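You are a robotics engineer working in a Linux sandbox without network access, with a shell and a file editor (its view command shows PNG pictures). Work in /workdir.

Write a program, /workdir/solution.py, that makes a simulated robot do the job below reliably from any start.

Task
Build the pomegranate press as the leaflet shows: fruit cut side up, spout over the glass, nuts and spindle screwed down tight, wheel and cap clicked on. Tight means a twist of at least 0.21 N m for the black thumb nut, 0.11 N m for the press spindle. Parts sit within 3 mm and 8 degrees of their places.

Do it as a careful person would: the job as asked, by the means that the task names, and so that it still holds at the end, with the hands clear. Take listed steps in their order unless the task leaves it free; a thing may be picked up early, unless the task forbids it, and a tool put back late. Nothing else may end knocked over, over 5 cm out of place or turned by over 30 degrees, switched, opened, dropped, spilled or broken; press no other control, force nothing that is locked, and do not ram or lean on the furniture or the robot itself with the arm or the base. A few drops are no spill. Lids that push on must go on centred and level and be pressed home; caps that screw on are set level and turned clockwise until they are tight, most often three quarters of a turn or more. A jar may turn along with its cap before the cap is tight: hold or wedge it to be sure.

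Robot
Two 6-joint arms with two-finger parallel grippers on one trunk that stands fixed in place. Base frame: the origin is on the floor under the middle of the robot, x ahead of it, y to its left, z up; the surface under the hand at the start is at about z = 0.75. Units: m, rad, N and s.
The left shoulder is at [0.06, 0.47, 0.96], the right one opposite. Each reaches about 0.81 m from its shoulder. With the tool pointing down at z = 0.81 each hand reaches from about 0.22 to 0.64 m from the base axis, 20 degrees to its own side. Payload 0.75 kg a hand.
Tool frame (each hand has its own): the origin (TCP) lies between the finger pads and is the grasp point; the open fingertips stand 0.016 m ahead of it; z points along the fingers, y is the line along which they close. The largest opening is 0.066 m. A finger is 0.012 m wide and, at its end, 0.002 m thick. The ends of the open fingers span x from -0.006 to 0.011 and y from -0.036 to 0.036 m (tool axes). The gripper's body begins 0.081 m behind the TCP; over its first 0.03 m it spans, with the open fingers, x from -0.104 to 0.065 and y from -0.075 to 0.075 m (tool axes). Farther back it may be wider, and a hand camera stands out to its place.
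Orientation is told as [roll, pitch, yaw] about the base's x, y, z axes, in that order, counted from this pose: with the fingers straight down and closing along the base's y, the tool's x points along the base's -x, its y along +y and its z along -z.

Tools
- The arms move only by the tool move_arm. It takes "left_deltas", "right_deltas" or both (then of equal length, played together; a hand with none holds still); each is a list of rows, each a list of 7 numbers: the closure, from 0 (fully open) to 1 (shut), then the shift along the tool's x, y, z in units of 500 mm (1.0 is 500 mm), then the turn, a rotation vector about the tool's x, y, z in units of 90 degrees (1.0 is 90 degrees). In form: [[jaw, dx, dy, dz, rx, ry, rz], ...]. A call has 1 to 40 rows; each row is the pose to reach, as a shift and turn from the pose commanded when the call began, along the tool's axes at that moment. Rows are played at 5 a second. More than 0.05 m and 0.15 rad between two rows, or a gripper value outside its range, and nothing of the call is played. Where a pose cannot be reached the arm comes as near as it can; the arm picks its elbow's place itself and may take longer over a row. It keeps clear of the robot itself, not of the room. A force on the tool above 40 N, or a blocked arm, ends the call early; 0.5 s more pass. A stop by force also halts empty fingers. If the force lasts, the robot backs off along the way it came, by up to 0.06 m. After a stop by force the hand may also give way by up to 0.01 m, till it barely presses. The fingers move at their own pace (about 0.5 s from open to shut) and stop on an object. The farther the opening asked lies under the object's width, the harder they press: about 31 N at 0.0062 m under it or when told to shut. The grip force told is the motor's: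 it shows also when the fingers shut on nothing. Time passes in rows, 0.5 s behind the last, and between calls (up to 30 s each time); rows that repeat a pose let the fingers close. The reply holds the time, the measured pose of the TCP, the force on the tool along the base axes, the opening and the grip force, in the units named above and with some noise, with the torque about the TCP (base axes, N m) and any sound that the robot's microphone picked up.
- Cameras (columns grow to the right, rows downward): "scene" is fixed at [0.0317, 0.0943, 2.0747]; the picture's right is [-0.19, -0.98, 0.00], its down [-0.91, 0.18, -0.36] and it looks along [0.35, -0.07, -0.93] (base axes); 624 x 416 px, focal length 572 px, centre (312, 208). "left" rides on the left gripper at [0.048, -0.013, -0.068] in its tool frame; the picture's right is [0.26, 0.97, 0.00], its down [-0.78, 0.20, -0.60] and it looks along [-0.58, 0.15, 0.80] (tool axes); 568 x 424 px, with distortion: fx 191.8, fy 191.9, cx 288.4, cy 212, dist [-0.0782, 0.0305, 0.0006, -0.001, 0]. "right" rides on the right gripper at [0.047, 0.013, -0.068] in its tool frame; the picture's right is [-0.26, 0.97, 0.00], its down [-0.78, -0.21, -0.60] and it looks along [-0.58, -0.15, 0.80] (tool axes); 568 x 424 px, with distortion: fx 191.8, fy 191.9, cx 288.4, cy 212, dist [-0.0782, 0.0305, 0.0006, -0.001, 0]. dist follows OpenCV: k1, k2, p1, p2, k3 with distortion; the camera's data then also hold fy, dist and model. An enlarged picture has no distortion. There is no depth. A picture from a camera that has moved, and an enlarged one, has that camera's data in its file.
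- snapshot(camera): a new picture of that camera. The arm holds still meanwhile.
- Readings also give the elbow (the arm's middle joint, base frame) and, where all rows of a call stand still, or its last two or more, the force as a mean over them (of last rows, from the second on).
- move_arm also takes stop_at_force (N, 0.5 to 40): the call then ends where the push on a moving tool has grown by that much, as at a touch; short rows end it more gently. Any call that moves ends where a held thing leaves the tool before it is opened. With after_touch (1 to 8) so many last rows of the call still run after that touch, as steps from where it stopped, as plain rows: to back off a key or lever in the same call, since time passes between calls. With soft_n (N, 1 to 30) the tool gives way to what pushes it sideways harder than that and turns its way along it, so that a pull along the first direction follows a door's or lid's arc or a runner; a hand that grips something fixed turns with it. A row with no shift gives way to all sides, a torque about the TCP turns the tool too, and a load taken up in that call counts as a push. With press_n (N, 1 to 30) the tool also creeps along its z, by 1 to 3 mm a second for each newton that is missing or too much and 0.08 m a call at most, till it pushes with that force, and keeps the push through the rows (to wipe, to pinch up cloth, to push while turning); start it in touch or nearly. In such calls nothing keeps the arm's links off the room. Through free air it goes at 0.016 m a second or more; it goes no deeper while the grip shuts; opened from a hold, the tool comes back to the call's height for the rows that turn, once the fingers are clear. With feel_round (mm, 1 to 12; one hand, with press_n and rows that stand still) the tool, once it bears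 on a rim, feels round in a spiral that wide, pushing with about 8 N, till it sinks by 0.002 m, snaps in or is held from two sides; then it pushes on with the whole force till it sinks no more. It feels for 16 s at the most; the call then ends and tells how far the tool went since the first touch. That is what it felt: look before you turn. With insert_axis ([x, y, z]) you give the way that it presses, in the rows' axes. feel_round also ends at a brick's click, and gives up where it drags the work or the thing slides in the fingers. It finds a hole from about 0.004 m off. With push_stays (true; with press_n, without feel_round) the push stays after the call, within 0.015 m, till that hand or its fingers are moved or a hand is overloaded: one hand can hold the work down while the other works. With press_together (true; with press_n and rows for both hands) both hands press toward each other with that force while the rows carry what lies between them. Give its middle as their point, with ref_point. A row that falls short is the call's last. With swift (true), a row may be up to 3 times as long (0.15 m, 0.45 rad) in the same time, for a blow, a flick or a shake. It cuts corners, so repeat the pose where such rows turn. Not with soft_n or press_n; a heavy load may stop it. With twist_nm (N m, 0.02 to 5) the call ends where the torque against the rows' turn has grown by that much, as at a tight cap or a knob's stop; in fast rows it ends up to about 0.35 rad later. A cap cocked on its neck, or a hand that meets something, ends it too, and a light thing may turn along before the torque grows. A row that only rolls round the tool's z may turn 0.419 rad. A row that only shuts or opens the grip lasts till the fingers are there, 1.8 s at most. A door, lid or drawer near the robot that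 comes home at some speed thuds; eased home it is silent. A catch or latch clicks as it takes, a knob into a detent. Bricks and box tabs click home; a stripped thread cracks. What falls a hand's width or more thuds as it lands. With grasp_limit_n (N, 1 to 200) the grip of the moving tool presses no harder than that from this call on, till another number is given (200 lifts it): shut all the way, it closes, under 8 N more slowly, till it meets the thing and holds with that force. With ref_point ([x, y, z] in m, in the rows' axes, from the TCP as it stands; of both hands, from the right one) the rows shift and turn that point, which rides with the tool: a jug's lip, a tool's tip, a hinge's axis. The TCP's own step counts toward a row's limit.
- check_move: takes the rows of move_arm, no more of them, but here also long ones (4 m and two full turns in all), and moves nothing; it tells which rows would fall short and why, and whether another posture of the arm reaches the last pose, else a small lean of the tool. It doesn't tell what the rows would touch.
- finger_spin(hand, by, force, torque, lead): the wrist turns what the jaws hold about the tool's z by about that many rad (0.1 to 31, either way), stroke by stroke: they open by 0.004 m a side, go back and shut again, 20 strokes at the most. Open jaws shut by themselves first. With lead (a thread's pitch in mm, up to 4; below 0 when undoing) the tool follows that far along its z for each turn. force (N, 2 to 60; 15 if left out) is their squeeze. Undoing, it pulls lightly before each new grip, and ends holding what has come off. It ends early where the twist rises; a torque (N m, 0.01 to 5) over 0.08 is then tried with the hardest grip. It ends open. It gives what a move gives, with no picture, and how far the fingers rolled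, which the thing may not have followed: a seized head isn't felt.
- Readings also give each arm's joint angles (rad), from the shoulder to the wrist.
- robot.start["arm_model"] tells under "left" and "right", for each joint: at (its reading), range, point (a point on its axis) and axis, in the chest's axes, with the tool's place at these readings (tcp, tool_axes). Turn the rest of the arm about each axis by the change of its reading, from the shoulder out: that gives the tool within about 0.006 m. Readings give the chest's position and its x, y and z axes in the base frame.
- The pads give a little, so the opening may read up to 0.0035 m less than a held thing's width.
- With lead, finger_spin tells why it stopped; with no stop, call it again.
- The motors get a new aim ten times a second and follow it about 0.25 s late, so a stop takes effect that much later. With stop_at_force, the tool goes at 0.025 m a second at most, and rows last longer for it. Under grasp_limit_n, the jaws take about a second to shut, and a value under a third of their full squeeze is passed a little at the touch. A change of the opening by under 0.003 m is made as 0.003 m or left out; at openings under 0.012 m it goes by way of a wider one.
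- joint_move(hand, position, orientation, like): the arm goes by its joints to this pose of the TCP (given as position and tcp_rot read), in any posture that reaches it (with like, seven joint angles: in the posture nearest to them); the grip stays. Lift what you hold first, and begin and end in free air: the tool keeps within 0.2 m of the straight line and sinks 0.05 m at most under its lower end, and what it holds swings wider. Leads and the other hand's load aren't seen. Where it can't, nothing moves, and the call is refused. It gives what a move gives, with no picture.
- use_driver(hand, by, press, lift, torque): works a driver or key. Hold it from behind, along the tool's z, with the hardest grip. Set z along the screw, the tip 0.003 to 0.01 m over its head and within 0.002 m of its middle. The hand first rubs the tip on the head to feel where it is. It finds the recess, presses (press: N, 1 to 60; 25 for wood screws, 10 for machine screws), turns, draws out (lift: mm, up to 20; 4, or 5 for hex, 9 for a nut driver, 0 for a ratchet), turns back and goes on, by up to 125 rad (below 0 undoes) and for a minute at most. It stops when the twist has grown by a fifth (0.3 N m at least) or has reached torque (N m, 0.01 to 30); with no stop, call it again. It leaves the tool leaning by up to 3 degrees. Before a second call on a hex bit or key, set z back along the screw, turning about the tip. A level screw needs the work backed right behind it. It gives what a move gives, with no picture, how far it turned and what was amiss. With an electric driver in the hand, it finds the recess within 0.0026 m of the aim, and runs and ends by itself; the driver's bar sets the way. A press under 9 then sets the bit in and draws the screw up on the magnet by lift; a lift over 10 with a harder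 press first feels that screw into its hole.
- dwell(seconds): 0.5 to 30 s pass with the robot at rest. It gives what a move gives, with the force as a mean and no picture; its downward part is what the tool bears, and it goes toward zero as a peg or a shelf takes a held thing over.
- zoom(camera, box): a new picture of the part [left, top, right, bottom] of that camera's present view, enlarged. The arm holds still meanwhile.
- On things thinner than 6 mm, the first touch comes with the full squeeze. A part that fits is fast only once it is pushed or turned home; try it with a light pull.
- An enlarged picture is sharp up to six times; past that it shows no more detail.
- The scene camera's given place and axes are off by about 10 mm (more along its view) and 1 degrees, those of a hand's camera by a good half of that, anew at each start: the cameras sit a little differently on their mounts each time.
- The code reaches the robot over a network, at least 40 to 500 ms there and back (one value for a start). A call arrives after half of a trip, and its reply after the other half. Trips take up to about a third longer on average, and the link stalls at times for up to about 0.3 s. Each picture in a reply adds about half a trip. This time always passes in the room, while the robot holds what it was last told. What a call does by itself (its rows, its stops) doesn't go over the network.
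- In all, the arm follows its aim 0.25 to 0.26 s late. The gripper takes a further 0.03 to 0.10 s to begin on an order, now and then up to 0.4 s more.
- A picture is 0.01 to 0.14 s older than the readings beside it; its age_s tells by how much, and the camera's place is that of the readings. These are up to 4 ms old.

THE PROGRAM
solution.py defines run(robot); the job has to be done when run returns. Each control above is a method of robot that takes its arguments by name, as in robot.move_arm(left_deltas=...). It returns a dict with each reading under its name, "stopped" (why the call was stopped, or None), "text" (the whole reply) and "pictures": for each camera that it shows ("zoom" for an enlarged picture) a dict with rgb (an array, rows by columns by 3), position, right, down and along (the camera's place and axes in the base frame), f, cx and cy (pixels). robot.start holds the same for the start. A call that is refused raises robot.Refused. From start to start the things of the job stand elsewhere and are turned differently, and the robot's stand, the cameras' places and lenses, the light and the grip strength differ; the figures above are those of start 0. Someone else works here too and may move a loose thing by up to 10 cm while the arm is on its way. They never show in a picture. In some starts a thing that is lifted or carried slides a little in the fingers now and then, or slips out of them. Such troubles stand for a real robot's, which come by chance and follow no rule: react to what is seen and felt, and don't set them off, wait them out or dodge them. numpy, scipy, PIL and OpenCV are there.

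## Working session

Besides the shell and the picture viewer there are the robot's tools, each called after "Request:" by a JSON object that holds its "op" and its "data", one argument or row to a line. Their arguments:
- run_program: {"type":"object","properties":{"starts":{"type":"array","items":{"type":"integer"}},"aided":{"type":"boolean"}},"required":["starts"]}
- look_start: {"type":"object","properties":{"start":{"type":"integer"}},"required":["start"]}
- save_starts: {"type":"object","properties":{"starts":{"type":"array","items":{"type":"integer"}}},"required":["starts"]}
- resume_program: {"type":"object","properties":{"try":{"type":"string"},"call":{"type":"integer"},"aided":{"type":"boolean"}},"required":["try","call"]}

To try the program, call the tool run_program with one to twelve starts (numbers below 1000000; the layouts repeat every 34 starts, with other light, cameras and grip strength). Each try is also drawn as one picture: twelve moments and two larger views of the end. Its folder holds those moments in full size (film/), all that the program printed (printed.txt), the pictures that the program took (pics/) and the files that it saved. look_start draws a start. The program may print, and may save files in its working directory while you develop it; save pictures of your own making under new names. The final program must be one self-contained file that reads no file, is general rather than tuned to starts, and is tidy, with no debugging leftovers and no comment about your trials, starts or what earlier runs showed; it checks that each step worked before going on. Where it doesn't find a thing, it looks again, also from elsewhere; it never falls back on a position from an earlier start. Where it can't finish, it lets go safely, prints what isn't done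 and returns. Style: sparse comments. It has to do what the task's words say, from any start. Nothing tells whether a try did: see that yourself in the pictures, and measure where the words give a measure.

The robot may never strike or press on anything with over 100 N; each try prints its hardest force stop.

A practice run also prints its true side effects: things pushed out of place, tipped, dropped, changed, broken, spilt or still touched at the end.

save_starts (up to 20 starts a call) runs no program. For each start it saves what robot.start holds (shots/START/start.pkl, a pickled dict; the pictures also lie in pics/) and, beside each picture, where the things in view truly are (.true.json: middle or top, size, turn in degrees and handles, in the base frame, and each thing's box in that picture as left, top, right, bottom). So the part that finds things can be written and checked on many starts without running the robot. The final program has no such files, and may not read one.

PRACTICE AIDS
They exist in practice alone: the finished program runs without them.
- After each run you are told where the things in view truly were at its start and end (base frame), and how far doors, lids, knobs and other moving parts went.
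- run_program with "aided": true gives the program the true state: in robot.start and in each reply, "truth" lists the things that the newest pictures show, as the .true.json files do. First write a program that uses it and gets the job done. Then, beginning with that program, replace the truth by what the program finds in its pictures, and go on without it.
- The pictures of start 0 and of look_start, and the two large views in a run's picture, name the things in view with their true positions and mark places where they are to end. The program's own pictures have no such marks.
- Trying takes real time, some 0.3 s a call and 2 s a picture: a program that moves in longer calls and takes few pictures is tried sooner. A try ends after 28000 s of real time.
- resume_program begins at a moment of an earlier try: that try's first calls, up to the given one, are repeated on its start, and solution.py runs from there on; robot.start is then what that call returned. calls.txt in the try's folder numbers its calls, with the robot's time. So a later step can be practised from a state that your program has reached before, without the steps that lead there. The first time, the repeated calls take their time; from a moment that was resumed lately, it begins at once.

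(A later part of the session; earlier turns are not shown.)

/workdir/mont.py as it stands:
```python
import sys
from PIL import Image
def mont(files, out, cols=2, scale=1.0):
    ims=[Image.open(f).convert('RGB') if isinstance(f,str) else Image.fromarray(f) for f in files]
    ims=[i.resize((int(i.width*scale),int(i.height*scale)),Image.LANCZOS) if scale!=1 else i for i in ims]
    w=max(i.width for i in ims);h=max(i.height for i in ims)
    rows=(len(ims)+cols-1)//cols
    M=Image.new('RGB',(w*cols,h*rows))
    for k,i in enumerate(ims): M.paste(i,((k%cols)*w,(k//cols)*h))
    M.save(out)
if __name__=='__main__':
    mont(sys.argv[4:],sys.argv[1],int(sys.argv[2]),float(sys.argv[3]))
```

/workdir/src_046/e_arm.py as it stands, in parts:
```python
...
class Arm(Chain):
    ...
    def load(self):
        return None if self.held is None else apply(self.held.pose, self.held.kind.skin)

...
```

Request:
{"op": "run_program", "data": {
  "starts": [40,49,17,53,48,20,21,22,23,24,25,26],
  "aided": true
}}

```text
start 40: the program ran to its end; ended at 2054 s after 1460 calls; force stops 1, the hardest at 40 N; side effects: none; picture: runs/046_start40/film.png
truly, at the start (base frame, m): red press base middle [0.561, 0.12, 0.846], turned -98.0 degrees; small juice glass middle [0.374, 0.184, 0.771], turned -16.0 degrees; small steel strainer middle [0.331, 0.003, 0.761], turned -77.0 degrees; steel juice pan middle [0.504, 0.331, 0.76], turned -18.0 degrees; white drain disc middle [0.335, 0.284, 0.754], turned -156.0 degrees; pomegranate half middle [0.35, 0.379, 0.763], turned 79.0 degrees; perforated press basket middle [0.48, 0.462, 0.775], turned -104.0 degrees; black press plate middle [0.373, 0.469, 0.765], turned 30.0 degrees; red crossbar middle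 [0.41, -0.135, 0.763], turned -90.0 degrees; press column middle [0.533, -0.076, 0.83], turned -96.0 degrees; brass washer middle [0.479, -0.086, 0.77], turned -96.0 degrees; press column middle [0.528, -0.131, 0.83], turned -96.0 degrees; brass washer middle [0.473, -0.146, 0.77], turned -96.0 degrees; black thumb nut middle [0.412, 0.086, 0.758], turned 10.0 degrees; black thumb nut middle [0.426, -0.001, 0.758], turned -128.0 degrees; press spindle middle [0.639, -0.085, 0.762], turned -41.0 degrees
truly, at the end (base frame, m): red press base middle [0.375, 0.138, 0.846], turned -88.0 degrees; small juice glass middle [0.32, 0.136, 0.787], turned -44.0 degrees; small steel strainer middle [0.32, 0.135, 0.806], turned -134.0 degrees; steel juice pan middle [0.387, 0.138, 0.832], turned -88.0 degrees; white drain disc middle [0.405, 0.138, 0.83], turned -109.0 degrees; pomegranate half middle [0.404, 0.138, 0.848], turned 68.0 degrees; perforated press basket middle [0.404, 0.138, 0.851], turned -99.0 degrees; black press plate middle [0.403, 0.138, 0.877], turned 33.0 degrees; red crossbar middle [0.403, 0.14, 0.919], turned -88.0 degrees; press column middle [0.401, 0.211, 0.836], turned -142.0 degrees; brass washer middle [0.407, 0.068, 0.922], turned -103.0 degrees; press column middle [0.406, 0.067, 0.836], turned -103.0 degrees; brass washer middle [0.4, 0.211, 0.922], turned -77.0 degrees; black thumb nut middle [0.401, 0.211, 0.932], turned 4.0 degrees; black thumb nut middle [0.407, 0.067, 0.932], turned -156.0 degrees; black hand wheel middle [0.403, 0.14, 0.959], turned -156.0 degrees
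Setback with the crossbar: the left arm was stopped: stopped in row 4 (left hand): the force on the tool passed its limit at 40 N (the readings are from after the stop); the commanded pose is now the measured one

start 49: the program ran to its end; ended at 1885 s after 1099 calls; force stops 0; side effects: none; picture: runs/046_start49/film.png
truly, at the start (base frame, m): red press base middle [0.502, 0.2, 0.846], turned -90.0 degrees; small juice glass middle [0.66, 0.317, 0.771], turned -62.0 degrees; small steel strainer middle [0.649, 0.202, 0.761], turned -77.0 degrees; steel juice pan middle [0.509, 0.408, 0.76], turned 77.0 degrees; white drain disc middle [0.335, 0.138, 0.754], turned -59.0 degrees; pomegranate half middle [0.398, 0.54, 0.763], turned 126.0 degrees; perforated press basket middle [0.645, 0.404, 0.775], turned -165.0 degrees; black press plate middle [0.325, 0.401, 0.765], turned 2.0 degrees; red crossbar middle [0.41, -0.035, 0.763], turned -90.0 degrees; press column middle [0.525, 0.042, 0.83], turned -84.0 degrees; brass washer middle [0.474, 0.022, 0.77], turned -84.0 degrees; press column middle [0.531, -0.013, 0.83], turned -84.0 degrees; brass washer middle [0.48, -0.038, 0.77], turned -84.0 degrees; black thumb nut middle [0.298, 0.064, 0.758], turned -4.0 degrees; black thumb nut middle [0.642, 0.072, 0.758], turned 85.0 degrees; press spindle middle [0.573, -0.042, 0.762], turned 105.0 degrees
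truly, at the end (base frame, m): red press base middle [0.413, 0.191, 0.846], turned -87.0 degrees; small juice glass middle [0.358, 0.189, 0.787], turned -58.0 degrees; small steel strainer middle [0.358, 0.189, 0.806], turned 0.0 degrees; steel juice pan middle [0.424, 0.191, 0.832], turned -88.0 degrees; white drain disc middle [0.441, 0.192, 0.83], turned -57.0 degrees; pomegranate half middle [0.442, 0.192, 0.848], turned 129.0 degrees; perforated press basket middle [0.441, 0.193, 0.851], turned -165.0 degrees; black press plate middle [0.442, 0.192, 0.877], turned 5.0 degrees; red crossbar middle [0.442, 0.192, 0.919], turned 93.0 degrees; press column middle [0.438, 0.265, 0.836], turned -93.0 degrees; brass washer middle [0.445, 0.121, 0.922], turned -31.0 degrees; press column middle [0.445, 0.121, 0.836], turned -48.0 degrees; brass washer middle [0.439, 0.264, 0.922], turned -63.0 degrees; black thumb nut middle [0.438, 0.265, 0.932], turned 0.0 degrees; black thumb nut middle [0.642, 0.072, 0.758], turned 85.0 degrees; press spindle middle [0.573, -0.042, 0.762], turned 105.0 degrees
Setback with the crossbar: the crossbar has shifted
Setback with the nut: no way is found to bring the nut to its place
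Setback with the nut: no way is found to bring the nut to its place
Setback with the nut: no way is found to bring the nut to its place
Setback with the nut: no way is found to bring the nut to its place
Setback with the nut: no way is found to bring the nut to its place
Setback with the nut: no way is found to bring the nut to its place
Setback with the nut: no way is found to bring the nut to its place

start 17: the program ran to its end; ended at 2058 s after 1153 calls; force stops 0; side effects: none; picture: runs/046_start17/film.png
truly, at the start (base frame, m): red press base middle [0.528, -0.023, 0.846], turned 90.0 degrees; small juice glass middle [0.344, 0.19, 0.771], turned 27.0 degrees; small steel strainer middle [0.302, -0.056, 0.761], turned 179.0 degrees; steel juice pan middle [0.617, 0.201, 0.76], turned 90.0 degrees; white drain disc middle [0.455, 0.209, 0.754], turned 53.0 degrees; pomegranate half middle [0.351, 0.278, 0.763], turned 129.0 degrees; perforated press basket middle [0.692, 0.355, 0.775], turned 108.0 degrees; black press plate middle [0.462, 0.353, 0.765], turned 178.0 degrees; red crossbar middle [0.427, -0.241, 0.763], turned -90.0 degrees; press column middle [0.562, -0.175, 0.83], turned -79.0 degrees; brass washer middle [0.513, -0.2, 0.77], turned -79.0 degrees; press column middle [0.573, -0.229, 0.83], turned -79.0 degrees; brass washer middle [0.525, -0.259, 0.77], turned -79.0 degrees; black thumb nut middle [0.331, -0.36, 0.758], turned 28.0 degrees; black thumb nut middle [0.325, -0.164, 0.758], turned -109.0 degrees; press spindle middle [0.634, -0.252, 0.761], turned 6.0 degrees
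truly, at the end (base frame, m): red press base middle [0.371, 0.035, 0.846], turned 89.0 degrees; small juice glass middle [0.426, 0.034, 0.787], turned 72.0 degrees; small steel strainer middle [0.427, 0.033, 0.806], turned -108.0 degrees; steel juice pan middle [0.361, 0.035, 0.832], turned 87.0 degrees; white drain disc middle [0.343, 0.036, 0.83], turned 51.0 degrees; pomegranate half middle [0.34, 0.036, 0.848], turned 129.0 degrees; perforated press basket middle [0.341, 0.036, 0.851], turned 107.0 degrees; black press plate middle [0.34, 0.037, 0.877], turned 178.0 degrees; red crossbar middle [0.343, 0.035, 0.919], turned 89.0 degrees; press column middle [0.345, 0.107, 0.836], turned -116.0 degrees; press column middle [0.341, -0.036, 0.836], turned -70.0 degrees; brass washer middle [0.341, -0.036, 0.922], turned -72.0 degrees; black thumb nut middle [0.345, 0.108, 0.932], turned -15.0 degrees; black thumb nut middle [0.341, -0.036, 0.932], turned -119.0 degrees; black hand wheel middle [0.343, 0.035, 0.959], turned 16.0 degrees; red centre cap middle [0.343, 0.035, 0.97], turned -11.0 degrees
Setback with the basket: the basket is not where it was

start 53: the program ran to its end; ended at 2030 s after 1178 calls; force stops 0; side effects: none; picture: runs/046_start53/film.png
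truly, at the start (base frame, m): red press base middle [0.5, -0.007, 0.846], turned -96.0 degrees; small juice glass middle [0.33, 0.056, 0.771], turned 84.0 degrees; small steel strainer middle [0.598, 0.178, 0.761], turned 16.0 degrees; steel juice pan middle [0.467, 0.175, 0.76], turned -88.0 degrees; white drain disc middle [0.33, 0.157, 0.754], turned -152.0 degrees; pomegranate half middle [0.332, 0.243, 0.763], turned 97.0 degrees; perforated press basket middle [0.632, 0.339, 0.775], turned 116.0 degrees; black press plate middle [0.48, 0.324, 0.765], turned -140.0 degrees; red crossbar middle [0.427, -0.22, 0.763], turned -88.0 degrees; press column middle [0.546, -0.165, 0.83], turned -76.0 degrees; brass washer middle [0.498, -0.192, 0.77], turned -76.0 degrees; press column middle [0.559, -0.218, 0.83], turned -76.0 degrees; brass washer middle [0.512, -0.25, 0.77], turned -76.0 degrees; black thumb nut middle [0.335, -0.006, 0.758], turned 104.0 degrees; black thumb nut middle [0.338, -0.064, 0.758], turned 97.0 degrees; press spindle middle [0.637, -0.001, 0.762], turned 80.0 degrees
truly, at the end (base frame, m): red press base middle [0.342, -0.015, 0.846], turned -92.0 degrees; small juice glass middle [0.288, -0.012, 0.787], turned 49.0 degrees; small steel strainer middle [0.287, -0.012, 0.806], turned 13.0 degrees; steel juice pan middle [0.353, -0.015, 0.832], turned -90.0 degrees; white drain disc middle [0.37, -0.016, 0.83], turned -173.0 degrees; pomegranate half middle [0.353, -0.026, 0.848], turned 127.0 degrees; perforated press basket middle [0.498, 0.098, 0.775], turned 97.0 degrees; black press plate middle [0.48, 0.324, 0.765], turned -140.0 degrees; red crossbar middle [0.427, -0.22, 0.763], turned -88.0 degrees; press column middle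 [0.546, -0.165, 0.83], turned -76.0 degrees; brass washer middle [0.498, -0.192, 0.77], turned -76.0 degrees; press column middle [0.559, -0.218, 0.83], turned -76.0 degrees; brass washer middle [0.512, -0.25, 0.77], turned -76.0 degrees; black thumb nut middle [0.289, 0.111, 0.758], turned 103.0 degrees; black thumb nut middle [0.305, -0.168, 0.758], turned 99.0 degrees; press spindle middle [0.637, -0.001, 0.762], turned 80.0 degrees
Setback with the fruit: the fruit does not sit right
Setback with the fruit: the fingers did not close on the fruit
Setback with the fruit: the fingers did not close on the fruit
Setback with the fruit: a pose is out of reach
Setback with the basket: the basket does not sit right
Setback with the basket: the fingers did not close on the basket
Setback with the basket: the fingers did not close on the fruit
Setback with the fruit: the fingers did not close on the fruit
Setback with the fruit: the fingers did not close on the fruit
Setback with the fruit: the fingers did not close on the fruit

start 48: the program ran to its end; ended at 2194 s after 1491 calls; force stops 0; side effects: none; picture: runs/046_start48/film.png
truly, at the start (base frame, m): red press base middle [0.536, -0.003, 0.846], turned -95.0 degrees; small juice glass middle [0.381, 0.086, 0.771], turned -56.0 degrees; small steel strainer middle [0.342, -0.023, 0.761], turned 73.0 degrees; steel juice pan middle [0.543, 0.205, 0.76], turned -82.0 degrees; white drain disc middle [0.313, 0.176, 0.754], turned 91.0 degrees; pomegranate half middle [0.328, 0.357, 0.763], turned -114.0 degrees; perforated press basket middle [0.601, 0.342, 0.775], turned -169.0 degrees; black press plate middle [0.502, 0.357, 0.765], turned 13.0 degrees; red crossbar middle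 [0.418, -0.233, 0.763], turned -90.0 degrees; press column middle [0.536, -0.181, 0.83], turned -92.0 degrees; brass washer middle [0.483, -0.194, 0.77], turned -92.0 degrees; press column middle [0.534, -0.236, 0.83], turned -92.0 degrees; brass washer middle [0.481, -0.254, 0.77], turned -92.0 degrees; black thumb nut middle [0.358, -0.193, 0.758], turned 116.0 degrees; black thumb nut middle [0.299, -0.203, 0.758], turned 178.0 degrees; press spindle middle [0.65, -0.168, 0.762], turned 142.0 degrees
truly, at the end (base frame, m): red press base middle [0.348, 0.041, 0.846], turned -86.0 degrees; small juice glass middle [0.293, 0.037, 0.787], turned -51.0 degrees; small steel strainer middle [0.294, 0.036, 0.806], turned 76.0 degrees; steel juice pan middle [0.36, 0.041, 0.832], turned -86.0 degrees; white drain disc middle [0.377, 0.042, 0.83], turned 116.0 degrees; pomegranate half middle [0.377, 0.041, 0.848], turned -111.0 degrees; perforated press basket middle [0.378, 0.041, 0.851], turned -172.0 degrees; black press plate middle [0.378, 0.041, 0.877], turned 18.0 degrees; red crossbar middle [0.377, 0.043, 0.919], turned 94.0 degrees; press column middle [0.381, -0.029, 0.836], turned -80.0 degrees; brass washer middle [0.381, -0.03, 0.922], turned -76.0 degrees; press column middle [0.372, 0.115, 0.836], turned -125.0 degrees; brass washer middle [0.371, 0.114, 0.922], turned -83.0 degrees; black thumb nut middle [0.372, 0.115, 0.932], turned 48.0 degrees; black thumb nut middle [0.381, -0.029, 0.932], turned 155.0 degrees; black hand wheel middle [0.377, 0.043, 0.959], turned -139.0 degrees
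Setback with the disc: the disc is not where it was

start 20: the program ran to its end; ended at 346 s after 190 calls; force stops 0; side effects: none; picture: runs/046_start20/film.png
truly, at the start (base frame, m): red press base middle [0.581, 0.104, 0.846], turned -4.0 degrees; small juice glass middle [0.308, 0.231, 0.771], turned 61.0 degrees; small steel strainer middle [0.338, -0.245, 0.761], turned 120.0 degrees; steel juice pan middle [0.621, 0.29, 0.76], turned -67.0 degrees; white drain disc middle [0.397, 0.232, 0.754], turned -134.0 degrees; pomegranate half middle [0.316, 0.369, 0.763], turned 108.0 degrees; perforated press basket middle [0.618, 0.424, 0.775], turned 29.0 degrees; black press plate middle [0.468, 0.441, 0.765], turned 116.0 degrees; red crossbar middle [0.411, -0.129, 0.763], turned -91.0 degrees; press column middle [0.581, -0.047, 0.83], turned -101.0 degrees; brass washer middle [0.526, -0.052, 0.77], turned -101.0 degrees; press column middle [0.57, -0.101, 0.83], turned -101.0 degrees; brass washer middle [0.515, -0.111, 0.77], turned -101.0 degrees; black thumb nut middle [0.298, 0.157, 0.758], turned 63.0 degrees; black thumb nut middle [0.318, -0.035, 0.758], turned 123.0 degrees; press spindle middle [0.321, -0.174, 0.762], turned 12.0 degrees
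truly, at the end (base frame, m): red press base middle [0.581, 0.104, 0.846], turned -4.0 degrees; small juice glass middle [0.308, 0.231, 0.771], turned 61.0 degrees; small steel strainer middle [0.338, -0.245, 0.761], turned 120.0 degrees; steel juice pan middle [0.621, 0.29, 0.76], turned -67.0 degrees; white drain disc middle [0.415, 0.35, 0.754], turned -133.0 degrees; pomegranate half middle [0.316, 0.369, 0.763], turned 108.0 degrees; perforated press basket middle [0.618, 0.424, 0.775], turned 29.0 degrees; black press plate middle [0.468, 0.441, 0.765], turned 116.0 degrees; red crossbar middle [0.411, -0.129, 0.763], turned -91.0 degrees; press column middle [0.581, -0.047, 0.83], turned -101.0 degrees; brass washer middle [0.526, -0.052, 0.77], turned -101.0 degrees; press column middle [0.57, -0.101, 0.83], turned -101.0 degrees; brass washer middle [0.515, -0.111, 0.77], turned -101.0 degrees; black thumb nut middle [0.298, 0.157, 0.758], turned 63.0 degrees; black thumb nut middle [0.318, -0.035, 0.758], turned 123.0 degrees; press spindle middle [0.321, -0.174, 0.762], turned 12.0 degrees
Setback with the glass: the hands cannot reach the rods of the base
Setback with the glass: the hands cannot reach the rods of the base
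Setback with the glass: the hands cannot reach the rods of the base
Setback with the glass: the hands cannot reach the rods of the base
Setback with the glass: the hands cannot reach the rods of the base
Setback with the glass: the hands cannot reach the rods of the base
Setback with the glass: the hands cannot reach the rods of the base

start 21: the program ran to its end; ended at 2068 s after 1509 calls; force stops 0; side effects: none; picture: runs/046_start21/film.png
truly, at the start (base frame, m): red press base middle [0.558, 0.041, 0.846], turned -97.0 degrees; small juice glass middle [0.365, 0.38, 0.771], turned -28.0 degrees; small steel strainer middle [0.328, 0.176, 0.761], turned 106.0 degrees; steel juice pan middle [0.594, 0.235, 0.76], turned 94.0 degrees; white drain disc middle [0.599, 0.35, 0.754], turned -167.0 degrees; pomegranate half middle [0.414, 0.204, 0.763], turned -106.0 degrees; perforated press basket middle [0.69, 0.379, 0.775], turned 168.0 degrees; black press plate middle [0.318, 0.281, 0.765], turned -125.0 degrees; red crossbar middle [0.421, -0.198, 0.763], turned -95.0 degrees; press column middle [0.568, -0.132, 0.83], turned -87.0 degrees; brass washer middle [0.516, -0.15, 0.77], turned -87.0 degrees; press column middle [0.571, -0.187, 0.83], turned -87.0 degrees; brass washer middle [0.519, -0.21, 0.77], turned -87.0 degrees; black thumb nut middle [0.331, -0.164, 0.758], turned 177.0 degrees; black thumb nut middle [0.414, 0.069, 0.758], turned 15.0 degrees; press spindle middle [0.579, -0.237, 0.771], turned 119.0 degrees
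truly, at the end (base frame, m): red press base middle [0.344, 0.048, 0.846], turned -85.0 degrees; small juice glass middle [0.29, 0.043, 0.787], turned -18.0 degrees; small steel strainer middle [0.29, 0.043, 0.806], turned 51.0 degrees; steel juice pan middle [0.356, 0.049, 0.832], turned -85.0 degrees; white drain disc middle [0.373, 0.05, 0.83], turned -161.0 degrees; pomegranate half middle [0.373, 0.049, 0.848], turned -163.0 degrees; perforated press basket middle [0.374, 0.049, 0.851], turned 172.0 degrees; black press plate middle [0.374, 0.05, 0.877], turned -119.0 degrees; red crossbar middle [0.373, 0.05, 0.919], turned -85.0 degrees; press column middle [0.367, 0.122, 0.836], turned -111.0 degrees; brass washer middle [0.367, 0.122, 0.922], turned -94.0 degrees; black thumb nut middle [0.379, -0.021, 0.932], turned -145.0 degrees; black thumb nut middle [0.367, 0.122, 0.932], turned 24.0 degrees; black hand wheel middle [0.373, 0.05, 0.959], turned -60.0 degrees; red centre cap middle [0.373, 0.05, 0.97], turned 65.0 degrees; folded teal t-shirt middle [0.497, 0.585, 0.781], turned -89.0 degrees

start 22: the program ran to its end; ended at 1847 s after 1137 calls; force stops 0; side effects: none; picture: runs/046_start22/film.png
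truly, at the start (base frame, m): red press base middle [0.452, -0.05, 0.846], turned -90.0 degrees; small juice glass middle [0.277, -0.138, 0.771], turned -35.0 degrees; small steel strainer middle [0.291, 0.0, 0.761], turned 117.0 degrees; steel juice pan middle [0.469, 0.153, 0.76], turned -99.0 degrees; white drain disc middle [0.355, 0.318, 0.754], turned -69.0 degrees; pomegranate half middle [0.311, 0.217, 0.763], turned -17.0 degrees; perforated press basket middle [0.608, 0.258, 0.775], turned 15.0 degrees; black press plate middle [0.337, 0.127, 0.765], turned 97.0 degrees; red crossbar middle [0.361, -0.26, 0.763], turned -83.0 degrees; press column middle [0.506, -0.207, 0.83], turned -91.0 degrees; brass washer middle [0.453, -0.221, 0.77], turned -91.0 degrees; press column middle [0.505, -0.262, 0.83], turned -91.0 degrees; brass washer middle [0.451, -0.281, 0.77], turned -91.0 degrees; black thumb nut middle [0.588, -0.152, 0.758], turned 92.0 degrees; black thumb nut middle [0.282, -0.227, 0.758], turned -90.0 degrees; press spindle middle [0.584, -0.27, 0.762], turned 173.0 degrees
truly, at the end (base frame, m): red press base middle [0.325, 0.022, 0.846], turned -89.0 degrees; small juice glass middle [0.27, 0.021, 0.787], turned -34.0 degrees; small steel strainer middle [0.27, 0.021, 0.806], turned 161.0 degrees; steel juice pan middle [0.336, 0.022, 0.832], turned -89.0 degrees; white drain disc middle [0.354, 0.022, 0.83], turned -67.0 degrees; pomegranate half middle [0.354, 0.022, 0.848], turned -15.0 degrees; perforated press basket middle [0.354, 0.023, 0.851], turned 12.0 degrees; black press plate middle [0.355, 0.023, 0.877], turned 98.0 degrees; red crossbar middle [0.353, 0.022, 0.919], turned 91.0 degrees; press column middle [0.355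, -0.049, 0.836], turned -90.0 degrees; brass washer middle [0.355, -0.048, 0.922], turned -109.0 degrees; press column middle [0.352, 0.095, 0.836], turned -149.0 degrees; brass washer middle [0.352, 0.096, 0.922], turned -112.0 degrees; black thumb nut middle [0.352, 0.095, 0.932], turned 140.0 degrees; black thumb nut middle [0.355, -0.049, 0.932], turned -100.0 degrees; black hand wheel middle [0.353, 0.022, 0.959], turned -152.0 degrees

start 23: the program ran to its end; ended at 1756 s after 1024 calls; force stops 0; side effects: none; picture: runs/046_start23/film.png
truly, at the start (base frame, m): red press base middle [0.456, 0.098, 0.846], turned -94.0 degrees; small juice glass middle [0.401, 0.288, 0.771], turned -161.0 degrees; small steel strainer middle [0.293, 0.137, 0.761], turned 142.0 degrees; steel juice pan middle [0.522, 0.28, 0.76], turned 95.0 degrees; white drain disc middle [0.552, 0.439, 0.754], turned 32.0 degrees; pomegranate half middle [0.307, 0.441, 0.763], turned 147.0 degrees; perforated press basket middle [0.404, 0.45, 0.775], turned -8.0 degrees; black press plate middle [0.274, 0.265, 0.765], turned 150.0 degrees; red crossbar middle [0.441, -0.122, 0.763], turned -96.0 degrees; press column middle [0.583, -0.062, 0.83], turned -96.0 degrees; brass washer middle [0.529, -0.071, 0.77], turned -96.0 degrees; press column middle [0.577, -0.117, 0.83], turned -96.0 degrees; brass washer middle [0.522, -0.131, 0.77], turned -96.0 degrees; black thumb nut middle [0.356, -0.054, 0.758], turned -139.0 degrees; black thumb nut middle [0.328, -0.126, 0.758], turned 142.0 degrees; press spindle middle [0.461, -0.249, 0.762], turned -68.0 degrees
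truly, at the end (base frame, m): red press base middle [0.297, 0.073, 0.846], turned -90.0 degrees; small juice glass middle [0.243, 0.072, 0.787], turned -176.0 degrees; small steel strainer middle [0.243, 0.071, 0.806], turned 145.0 degrees; steel juice pan middle [0.309, 0.073, 0.832], turned -89.0 degrees; pomegranate half middle [0.326, 0.073, 0.848], turned -165.0 degrees; perforated press basket middle [0.326, 0.073, 0.851], turned -9.0 degrees; black press plate middle [0.326, 0.073, 0.877], turned 151.0 degrees; red crossbar middle [0.326, 0.074, 0.919], turned -90.0 degrees; press column middle [0.326, 0.001, 0.836], turned -99.0 degrees; press column middle [0.325, 0.145, 0.836], turned -98.0 degrees; brass washer middle [0.325, 0.145, 0.922], turned -90.0 degrees; black thumb nut middle [0.326, 0.001, 0.932], turned -137.0 degrees; black thumb nut middle [0.325, 0.145, 0.932], turned 23.0 degrees; press spindle middle [0.326, 0.074, 0.926], turned -60.0 degrees; black hand wheel middle [0.326, 0.074, 0.959], turned -170.0 degrees; red centre cap middle [0.326, 0.074, 0.97], turned 139.0 degrees

start 24: the program ran to its end; ended at 1776 s after 999 calls; force stops 0; side effects: none; picture: runs/046_start24/film.png
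truly, at the start (base frame, m): red press base middle [0.507, 0.103, 0.846], turned -93.0 degrees; small juice glass middle [0.318, 0.111, 0.771], turned 167.0 degrees; small steel strainer middle [0.315, -0.079, 0.761], turned 112.0 degrees; steel juice pan middle [0.533, 0.304, 0.76], turned -88.0 degrees; white drain disc middle [0.346, 0.202, 0.754], turned -117.0 degrees; pomegranate half middle [0.404, 0.371, 0.763], turned 122.0 degrees; perforated press basket middle [0.671, 0.444, 0.775], turned 31.0 degrees; black press plate middle [0.503, 0.41, 0.765], turned 107.0 degrees; red crossbar middle [0.454, -0.108, 0.763], turned 89.0 degrees; press column middle [0.579, -0.059, 0.83], turned -82.0 degrees; brass washer middle [0.529, -0.081, 0.77], turned -82.0 degrees; press column middle [0.587, -0.113, 0.83], turned -82.0 degrees; brass washer middle [0.537, -0.14, 0.77], turned -82.0 degrees; black thumb nut middle [0.395, -0.043, 0.758], turned 122.0 degrees; black thumb nut middle [0.382, -0.116, 0.758], turned 92.0 degrees; press spindle middle [0.645, -0.083, 0.762], turned 49.0 degrees
truly, at the end (base frame, m): red press base middle [0.342, 0.088, 0.846], turned -91.0 degrees; small juice glass middle [0.288, 0.089, 0.787], turned 167.0 degrees; small steel strainer middle [0.288, 0.089, 0.806], turned 102.0 degrees; steel juice pan middle [0.355, 0.088, 0.832], turned -91.0 degrees; white drain disc middle [0.372, 0.088, 0.83], turned -119.0 degrees; pomegranate half middle [0.371, 0.089, 0.848], turned 123.0 degrees; perforated press basket middle [0.372, 0.088, 0.851], turned 49.0 degrees; black press plate middle [0.372, 0.088, 0.877], turned 106.0 degrees; red crossbar middle [0.371, 0.088, 0.919], turned 89.0 degrees; press column middle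 [0.373, 0.159, 0.836], turned -145.0 degrees; brass washer middle [0.372, -0.025, 0.752], turned 71.0 degrees; press column middle [0.37, 0.016, 0.836], turned 54.0 degrees; brass washer middle [0.372, 0.159, 0.922], turned 23.0 degrees; black thumb nut middle [0.395, -0.043, 0.758], turned 122.0 degrees; black thumb nut middle [0.382, -0.116, 0.758], turned 92.0 degrees; press spindle middle [0.645, -0.083, 0.762], turned 49.0 degrees
Setback with the basket: the basket has left the fingers
Setback with the column: the column does not go into its place
Setback with the column: the column has left the fingers
Setback with the washer: the washer has left the fingers
Setback with the washer: no way is found to bring the washer to its place
Setback with the washer: no way is found to bring the washer to its place
Setback with the washer: no way is found to bring the washer to its place
Setback with the washer: no way is found to bring the washer to its place
Setback with the washer: no way is found to bring the washer to its place
Setback with the washer: no way is found to bring the washer to its place

start 25: the program ran to its end; ended at 2084 s after 1423 calls; force stops 0; side effects: none; picture: runs/046_start25/film.png
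truly, at the start (base frame, m): red press base middle [0.519, -0.053, 0.846], turned -100.0 degrees; small juice glass middle [0.374, 0.034, 0.771], turned 159.0 degrees; small steel strainer middle [0.37, -0.074, 0.761], turned -20.0 degrees; steel juice pan middle [0.581, 0.132, 0.76], turned -97.0 degrees; white drain disc middle [0.36, 0.314, 0.754], turned 156.0 degrees; pomegranate half middle [0.326, 0.157, 0.763], turned 71.0 degrees; perforated press basket middle [0.51, 0.314, 0.775], turned 88.0 degrees; black press plate middle [0.46, 0.202, 0.765], turned -98.0 degrees; red crossbar middle [0.416, -0.277, 0.763], turned -96.0 degrees; press column middle [0.615, -0.233, 0.83], turned -112.0 degrees; brass washer middle [0.56, -0.227, 0.77], turned -112.0 degrees; press column middle [0.594, -0.284, 0.83], turned -112.0 degrees; brass washer middle [0.538, -0.283, 0.77], turned -112.0 degrees; black thumb nut middle [0.357, -0.154, 0.758], turned 105.0 degrees; black thumb nut middle [0.296, -0.255, 0.758], turned -95.0 degrees; press spindle middle [0.503, -0.384, 0.765], turned -132.0 degrees
truly, at the end (base frame, m): red press base middle [0.359, -0.041, 0.846], turned -101.0 degrees; small juice glass middle [0.306, -0.029, 0.787], turned 91.0 degrees; small steel strainer middle [0.306, -0.029, 0.806], turned -45.0 degrees; steel juice pan middle [0.37, -0.043, 0.832], turned -102.0 degrees; white drain disc middle [0.388, -0.046, 0.83], turned -140.0 degrees; pomegranate half middle [0.387, -0.046, 0.848], turned 119.0 degrees; perforated press basket middle [0.387, -0.046, 0.851], turned 94.0 degrees; black press plate middle [0.388, -0.046, 0.877], turned -94.0 degrees; red crossbar middle [0.387, -0.047, 0.919], turned -102.0 degrees; press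 column middle [0.373, -0.117, 0.836], turned -123.0 degrees; brass washer middle [0.373, -0.116, 0.922], turned -124.0 degrees; press column middle [0.401, 0.024, 0.836], turned -141.0 degrees; brass washer middle [0.401, 0.025, 0.922], turned -127.0 degrees; black thumb nut middle [0.373, -0.117, 0.932], turned 95.0 degrees; black thumb nut middle [0.401, 0.024, 0.932], turned -173.0 degrees; press spindle middle [0.387, -0.047, 0.926], turned 146.0 degrees
Setback with the nut: the fingers did not close on the nut

start 26: the program ran to its end; ended at 1816 s after 1093 calls; force stops 0; side effects: none; picture: runs/046_start26/film.png
truly, at the start (base frame, m): red press base middle [0.506, -0.062, 0.846], turned -82.0 degrees; small juice glass middle [0.323, -0.02, 0.771], turned -69.0 degrees; small steel strainer middle [0.339, -0.101, 0.761], turned -100.0 degrees; steel juice pan middle [0.554, 0.128, 0.76], turned -88.0 degrees; white drain disc middle [0.462, 0.277, 0.754], turned -47.0 degrees; pomegranate half middle [0.369, 0.114, 0.763], turned -170.0 degrees; perforated press basket middle [0.59, 0.274, 0.775], turned 138.0 degrees; black press plate middle [0.333, 0.205, 0.765], turned -130.0 degrees; red crossbar middle [0.417, -0.302, 0.763], turned -83.0 degrees; press column middle [0.544, -0.219, 0.83], turned -92.0 degrees; brass washer middle [0.49, -0.232, 0.77], turned -92.0 degrees; press column middle [0.541, -0.274, 0.83], turned -92.0 degrees; brass washer middle [0.488, -0.292, 0.77], turned -92.0 degrees; black thumb nut middle [0.288, -0.232, 0.758], turned 94.0 degrees; black thumb nut middle [0.36, -0.183, 0.758], turned -1.0 degrees; press spindle middle [0.58, -0.302, 0.764], turned -40.0 degrees
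truly, at the end (base frame, m): red press base middle [0.354, -0.036, 0.846], turned -92.0 degrees; small juice glass middle [0.298, -0.035, 0.787], turned -132.0 degrees; small steel strainer middle [0.299, -0.034, 0.806], turned -121.0 degrees; steel juice pan middle [0.365, -0.036, 0.832], turned -92.0 degrees; white drain disc middle [0.382, -0.038, 0.83], turned -49.0 degrees; pomegranate half middle [0.382, -0.038, 0.848], turned -127.0 degrees; perforated press basket middle [0.382, -0.038, 0.851], turned 134.0 degrees; black press plate middle [0.382, -0.036, 0.877], turned -87.0 degrees; red crossbar middle [0.382, -0.037, 0.919], turned -92.0 degrees; press column middle [0.379, -0.109, 0.836], turned -85.0 degrees; brass washer middle [0.385, 0.035, 0.922], turned -92.0 degrees; press column middle [0.385, 0.035, 0.836], turned -137.0 degrees; brass washer middle [0.38, -0.109, 0.922], turned -93.0 degrees; black thumb nut middle [0.385, 0.035, 0.932], turned 20.0 degrees; black thumb nut middle [0.38, -0.109, 0.932], turned -15.0 degrees; black hand wheel middle [0.382, -0.037, 0.959], turned 3.0 degrees
```

```bash
cd /workdir; rm -rf runs/046_*/pics; ./S 046 6; grep -h "hauled" runs/046_start40/log.txt runs/046_start53/log.txt | head -30
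```

```text
== 046_start17 FINISHED []  1150 cpu 173 next None felt 2 tries 17
   after 357 (basket): the basket is not where it was
== 046_start20 FINISHED ['glass', 'strainer', 'pan', 'disc', 'fruit', 'basket', 'plate', 'column', 'column', 'crossbar', 'washer', 'washer', 'nut', 'nut', 'spindle', 'wheel', 'cap']  188 cpu 155 next glass felt 0 tries 0
   after 123 (glass): the hands cannot reach the rods of the base
   after 134 (glass): the hands cannot reach the rods of the base
   after 143 (glass): the hands cannot reach the rods of the base
   after 152 (glass): the hands cannot reach the rods of the base
   after 161 (glass): the hands cannot reach the rods of the base
   after 170 (glass): the hands cannot reach the rods of the base
== 046_start21 FINISHED []  1506 cpu 199 next None felt 3 tries 19
== 046_start22 FINISHED []  1134 cpu 181 next None felt 2 tries 17
== 046_start23 FINISHED []  1021 cpu 154 next None felt 2 tries 17
== 046_start24 FINISHED ['washer', 'nut', 'nut', 'spindle', 'wheel', 'cap']  997 cpu 152 next washer felt 6 tries 19
   after 407 (basket): the basket has left the fingers
   after 580 (column): the column does not go into its place
   after 719 (column): the column has left the fingers
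   after 914 (washer): the washer has left the fingers
   after 938 (washer): no way is found to bring the washer to its place
   after 952 (washer): no way is found to bring the washer to its place
== 046_start25 FINISHED []  1420 cpu 187 next None felt 1 tries 17
   after 885 (nut): the fingers did not close on the nut
== 046_start26 FINISHED []  1090 cpu 147 next None felt 2 tries 17
== 046_start40 FINISHED []  1457 cpu 218 next None felt 1 tries 18
   after 666 (crossbar): the left arm was stopped: stopped in row 4 (left hand): the force on the tool passed its limit at 40 N (the re
== 046_start48 FINISHED []  1488 cpu 195 next None felt 3 tries 18
   after 354 (disc): the disc is not where it was
== 046_start49 FINISHED ['nut', 'spindle', 'wheel', 'cap']  1097 cpu 182 next nut felt 1 tries 13
   after 655 (crossbar): the crossbar has shifted
   after 1011 (nut): no way is found to bring the nut to its place
   after 1025 (nut): no way is found to bring the nut to its place
   after 1037 (nut): no way is found to bring the nut to its place
   after 1049 (nut): no way is found to bring the nut to its place
   after 1061 (nut): no way is found to bring the nut to its place
== 046_start53 FINISHED ['fruit', 'basket', 'plate', 'column', 'column', 'crossbar', 'washer', 'washer', 'nut', 'nut', 'spindle', 'wheel', 'cap']  1175 cpu 204 next fruit felt 0 tries 10
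   after 489 (fruit): the fruit does not sit right
   after 591 (fruit): the fingers did not close on the fruit
   after 620 (fruit): the fingers did not close on the fruit
   after 649 (fruit): a pose is out of reach
   after 740 (basket): the basket does not sit right
   after 880 (basket): the fingers did not close on the basket
  hauled [ 3.1 -2.9 -0.5  0.  -0.   0.6] leads [-2.   1.3 -2.9  3.4] apart 147.5
  hauled [ 3.3 -1.2 -0.4  0.  -0.   1.9] leads [-2.8  0.7 -7.4  5.9] apart 148.5
  hauled [ 3.2 -2.  -0.4  0.  -0.   2.2] leads [ -3.3   0.5 -12.1   9.4] apart 149.0
  hauled [ 3.3 -2.1 -0.3  0.  -0.   1.9] leads [ -4.1   0.1 -16.6  13.2] apart 150.0
  hauled [ 4.6 -0.  -0.2  0.  -0.   2. ] leads [ -5.8  -2.  -20.   15.4] apart 150.1
  hauled [ 2.7  0.6 -0.1  0.  -0.   1.7] leads [ -6.3  -4.6 -20.   17.1] apart 150.3
  hauled [ 8.1  0.8 -0.1  0.  -0.   1.8] leads [-11.   -7.2 -20.   18.5] apart 150.1
  hauled [ 6.3  2.   0.  -0.   0.   2.4] leads [-13.5 -10.6 -20.   18.7] apart 149.4
  hauled [ 5.8  2.1  0.  -0.   0.   2.5] leads [-15.6 -14.  -20.   18.7] apart 149.3
  hauled [ 2.9  1.4 -3.2  0.3 -0.3 -0.2] leads [-2.  -0.2 -1.6 -1.2] apart 146.6
  hauled [-0.4  1.1 -2.7  0.2 -0.3 -0.9] leads [-2.1  0.5 -0.  -2.8] apart 145.1
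  hauled [ 0.7  1.8 -2.1  0.2 -0.2 -1.3] leads [-3.7  0.5  1.1 -5. ] apart 145.2
  hauled [-0.5  2.6 -1.6  0.2 -0.2 -1.2] leads [-4.2 -0.4  3.  -7.7] apart 145.7
  hauled [ 0.7  1.5 -1.1  0.1 -0.1 -1.3] leads [-5.9 -0.8  4.  -9.3] apart 146.4
  hauled [-0.4  0.  -0.5  0.1 -0.1 -0.7] leads [-6.2 -0.3  5.2 -9.7] apart 146.8
  hauled [-0.5 -0.2  0.   0.   0.  -0.4] leads [-6.2  0.2  6.  -9.9] apart 146.9
  hauled [-0.6 -0.1  0.   0.   0.  -0.4] leads [ -6.1   0.8   6.8 -10.1] apart 146.9
  hauled [ 3.8  7.   0.   0.   0.  -2.3] leads [-5.3 -5.9 -0.7 -5.3] apart 147.0
  hauled [ 3.1  4.   0.   0.   0.  -3.5] leads [-11.3  -9.3   0.5  -8.2] apart 147.0
```

View /workdir/runs/046_start20/film.png

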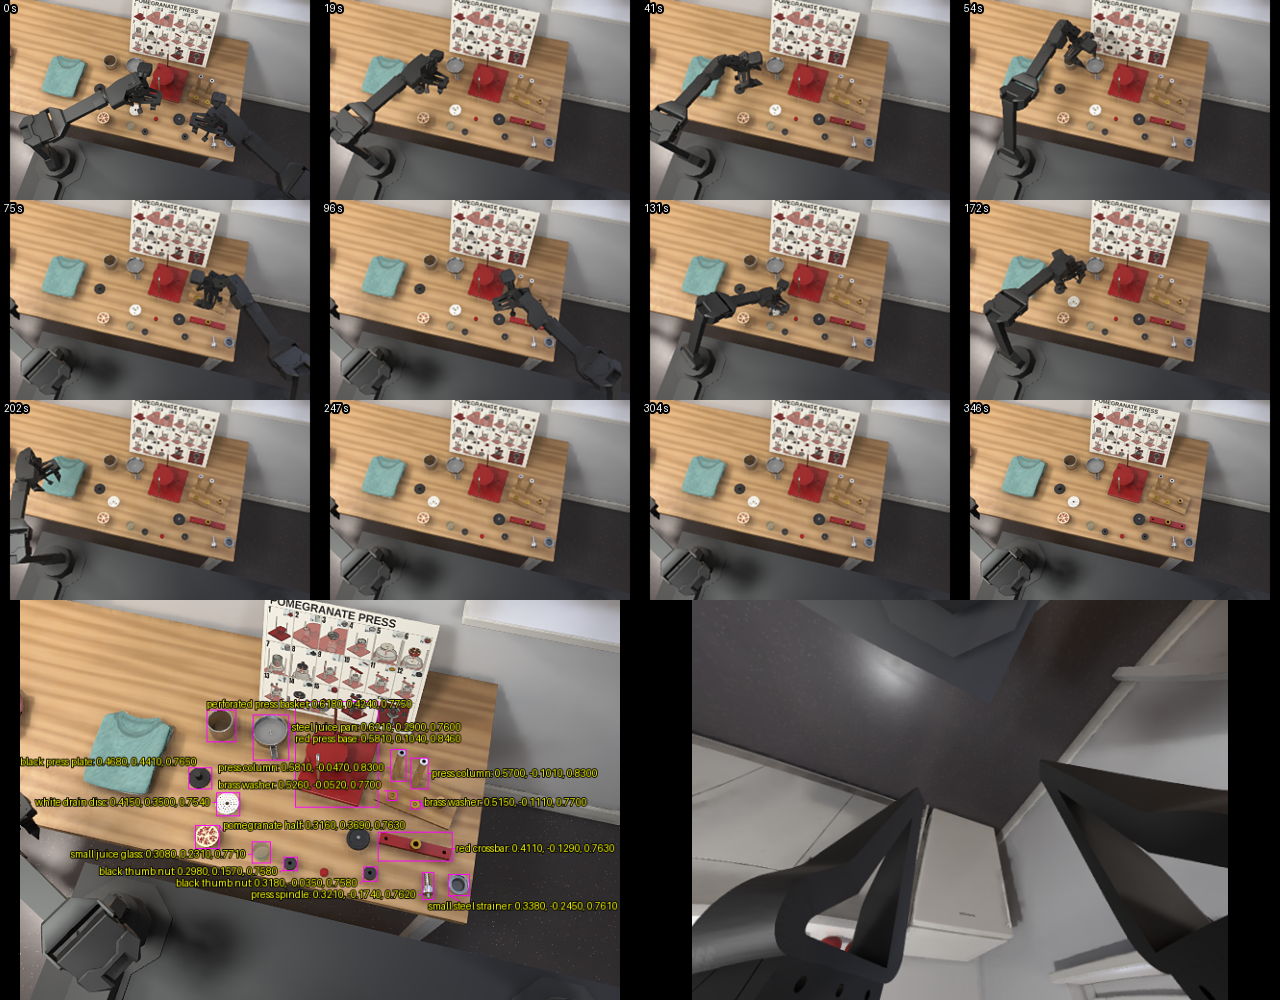

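Request:
{"op": "save_starts", "data": {
  "starts": [20,21,22,23,24,25,26,27,28,29,30,31,32,33]
}}

```text
shots/20: start.pkl, pics/000_scene.true.json, pics/000_right.true.json, pics/000_left.true.json
shots/21: start.pkl, pics/000_scene.true.json, pics/000_right.true.json, pics/000_left.true.json
shots/22: start.pkl, pics/000_scene.true.json, pics/000_right.true.json, pics/000_left.true.json
shots/23: start.pkl, pics/000_scene.true.json, pics/000_right.true.json, pics/000_left.true.json
shots/24: start.pkl, pics/000_scene.true.json, pics/000_right.true.json, pics/000_left.true.json
shots/25: start.pkl, pics/000_scene.true.json, pics/000_right.true.json, pics/000_left.true.json
shots/26: start.pkl, pics/000_scene.true.json, pics/000_right.true.json, pics/000_left.true.json
shots/27: start.pkl, pics/000_scene.true.json, pics/000_right.true.json, pics/000_left.true.json
shots/28: start.pkl, pics/000_scene.true.json, pics/000_right.true.json, pics/000_left.true.json
shots/29: start.pkl, pics/000_scene.true.json, pics/000_right.true.json, pics/000_left.true.json
shots/30: start.pkl, pics/000_scene.true.json, pics/000_right.true.json, pics/000_left.true.json
shots/31: start.pkl, pics/000_scene.true.json, pics/000_right.true.json, pics/000_left.true.json
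shots/32: start.pkl, pics/000_scene.true.json, pics/000_right.true.json, pics/000_left.true.json
shots/33: start.pkl, pics/000_scene.true.json, pics/000_right.true.json, pics/000_left.true.json
```

```bash
cd /workdir && python - <<'E'
import json,glob
for n in range(34):
    try: T=json.load(open(f'shots/{n}/pics/000_scene.true.json'))['things']
    except Exception as e: print(n,'-'); continue
    g=lambda k:[(round(t['centre'][0]*1e3),round(t['centre'][1]*1e3),round(t['centre'][2]*1e3),t.get('yaw')) for t in T if k in t['name']]
    print(n,'base',g('press base'),'spindle',g('spindle'))
E
python mont.py v/m.jpg 3 0.9 shots/{27,28,29,30,31,32,33}/pics/000_scene.png
```

```text
0 base [(505, 5, 846, -95.0)] spindle [(618, -278, 762, 153.0)]
1 base [(594, -47, 846, -96.0)] spindle [(502, -390, 764, -65.0)]
2 base [(474, 9, 846, -89.0)] spindle [(594, -67, 761, -51.0)]
3 base [(502, 0, 846, -90.0)] spindle [(364, -102, 762, -28.0)]
4 base [(479, -13, 846, -93.0)] spindle [(428, -349, 762, 20.0)]
5 base [(502, 0, 846, -90.0)] spindle [(644, -76, 762, 82.0)]
6 base [(561, 120, 846, -98.0)] spindle [(639, -85, 762, -41.0)]
7 base [(520, -2, 846, -100.0)] spindle [(683, -321, 766, -14.0)]
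8 base [(547, 78, 846, -104.0)] spindle [(481, -228, 766, -177.0)]
9 base [(497, -14, 846, -90.0)] spindle [(510, -357, 762, 176.0)]
10 base [(511, -9, 846, -97.0)] spindle [(514, -350, 765, -8.0)]
11 base [(514, -7, 846, -87.0)] spindle [(385, 25, 762, -75.0)]
12 base [(523, 142, 846, -88.0)] spindle [(439, -125, 771, 43.0)]
13 base [(452, 81, 846, -90.0)] spindle [(608, 13, 762, 64.0)]
14 base [(536, -2, 846, -95.0)] spindle [(650, -168, 762, 142.0)]
15 base [(501, 200, 846, -90.0)] spindle [(573, -42, 762, 105.0)]
16 base [(476, 3, 846, -90.0)] spindle [(507, -348, 764, -123.0)]
17 base [(528, -23, 846, 90.0)] spindle [(634, -252, 761, 6.0)]
18 base [(502, 0, 846, -90.0)] spindle [(608, -266, 762, 51.0)]
19 base [(500, -7, 846, -96.0)] spindle [(637, -1, 762, 80.0)]
20 base [(581, 104, 846, -4.0)] spindle [(321, -174, 762, 12.0)]
21 base [(558, 41, 846, -97.0)] spindle [(579, -237, 771, 119.0)]
22 base [(452, -50, 846, -90.0)] spindle [(584, -270, 762, 173.0)]
23 base [(456, 98, 846, -94.0)] spindle [(461, -249, 762, -68.0)]
24 base [(507, 103, 846, -93.0)] spindle [(645, -83, 762, 49.0)]
25 base [(519, -53, 846, -100.0)] spindle [(503, -384, 765, -132.0)]
26 base [(506, -62, 846, -82.0)] spindle [(580, -302, 764, -40.0)]
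27 base [(504, -72, 846, -91.0)] spindle [(635, -142, 762, 180.0)]
28 base [(511, 178, 846, -92.0)] spindle [(614, -146, 762, 45.0)]
29 base [(459, 85, 846, -6.0)] spindle [(421, -259, 762, 174.0)]
30 base [(507, 117, 846, -92.0)] spindle [(455, -165, 764, 148.0)]
31 base [(476, 84, 846, 92.0)] spindle [(609, -212, 764, 57.0)]
32 base [(500, -60, 846, -91.0)] spindle [(364, -417, 761, -152.0)]
33 base [(491, -17, 846, -92.0)] spindle [(455, -365, 762, -19.0)]
```

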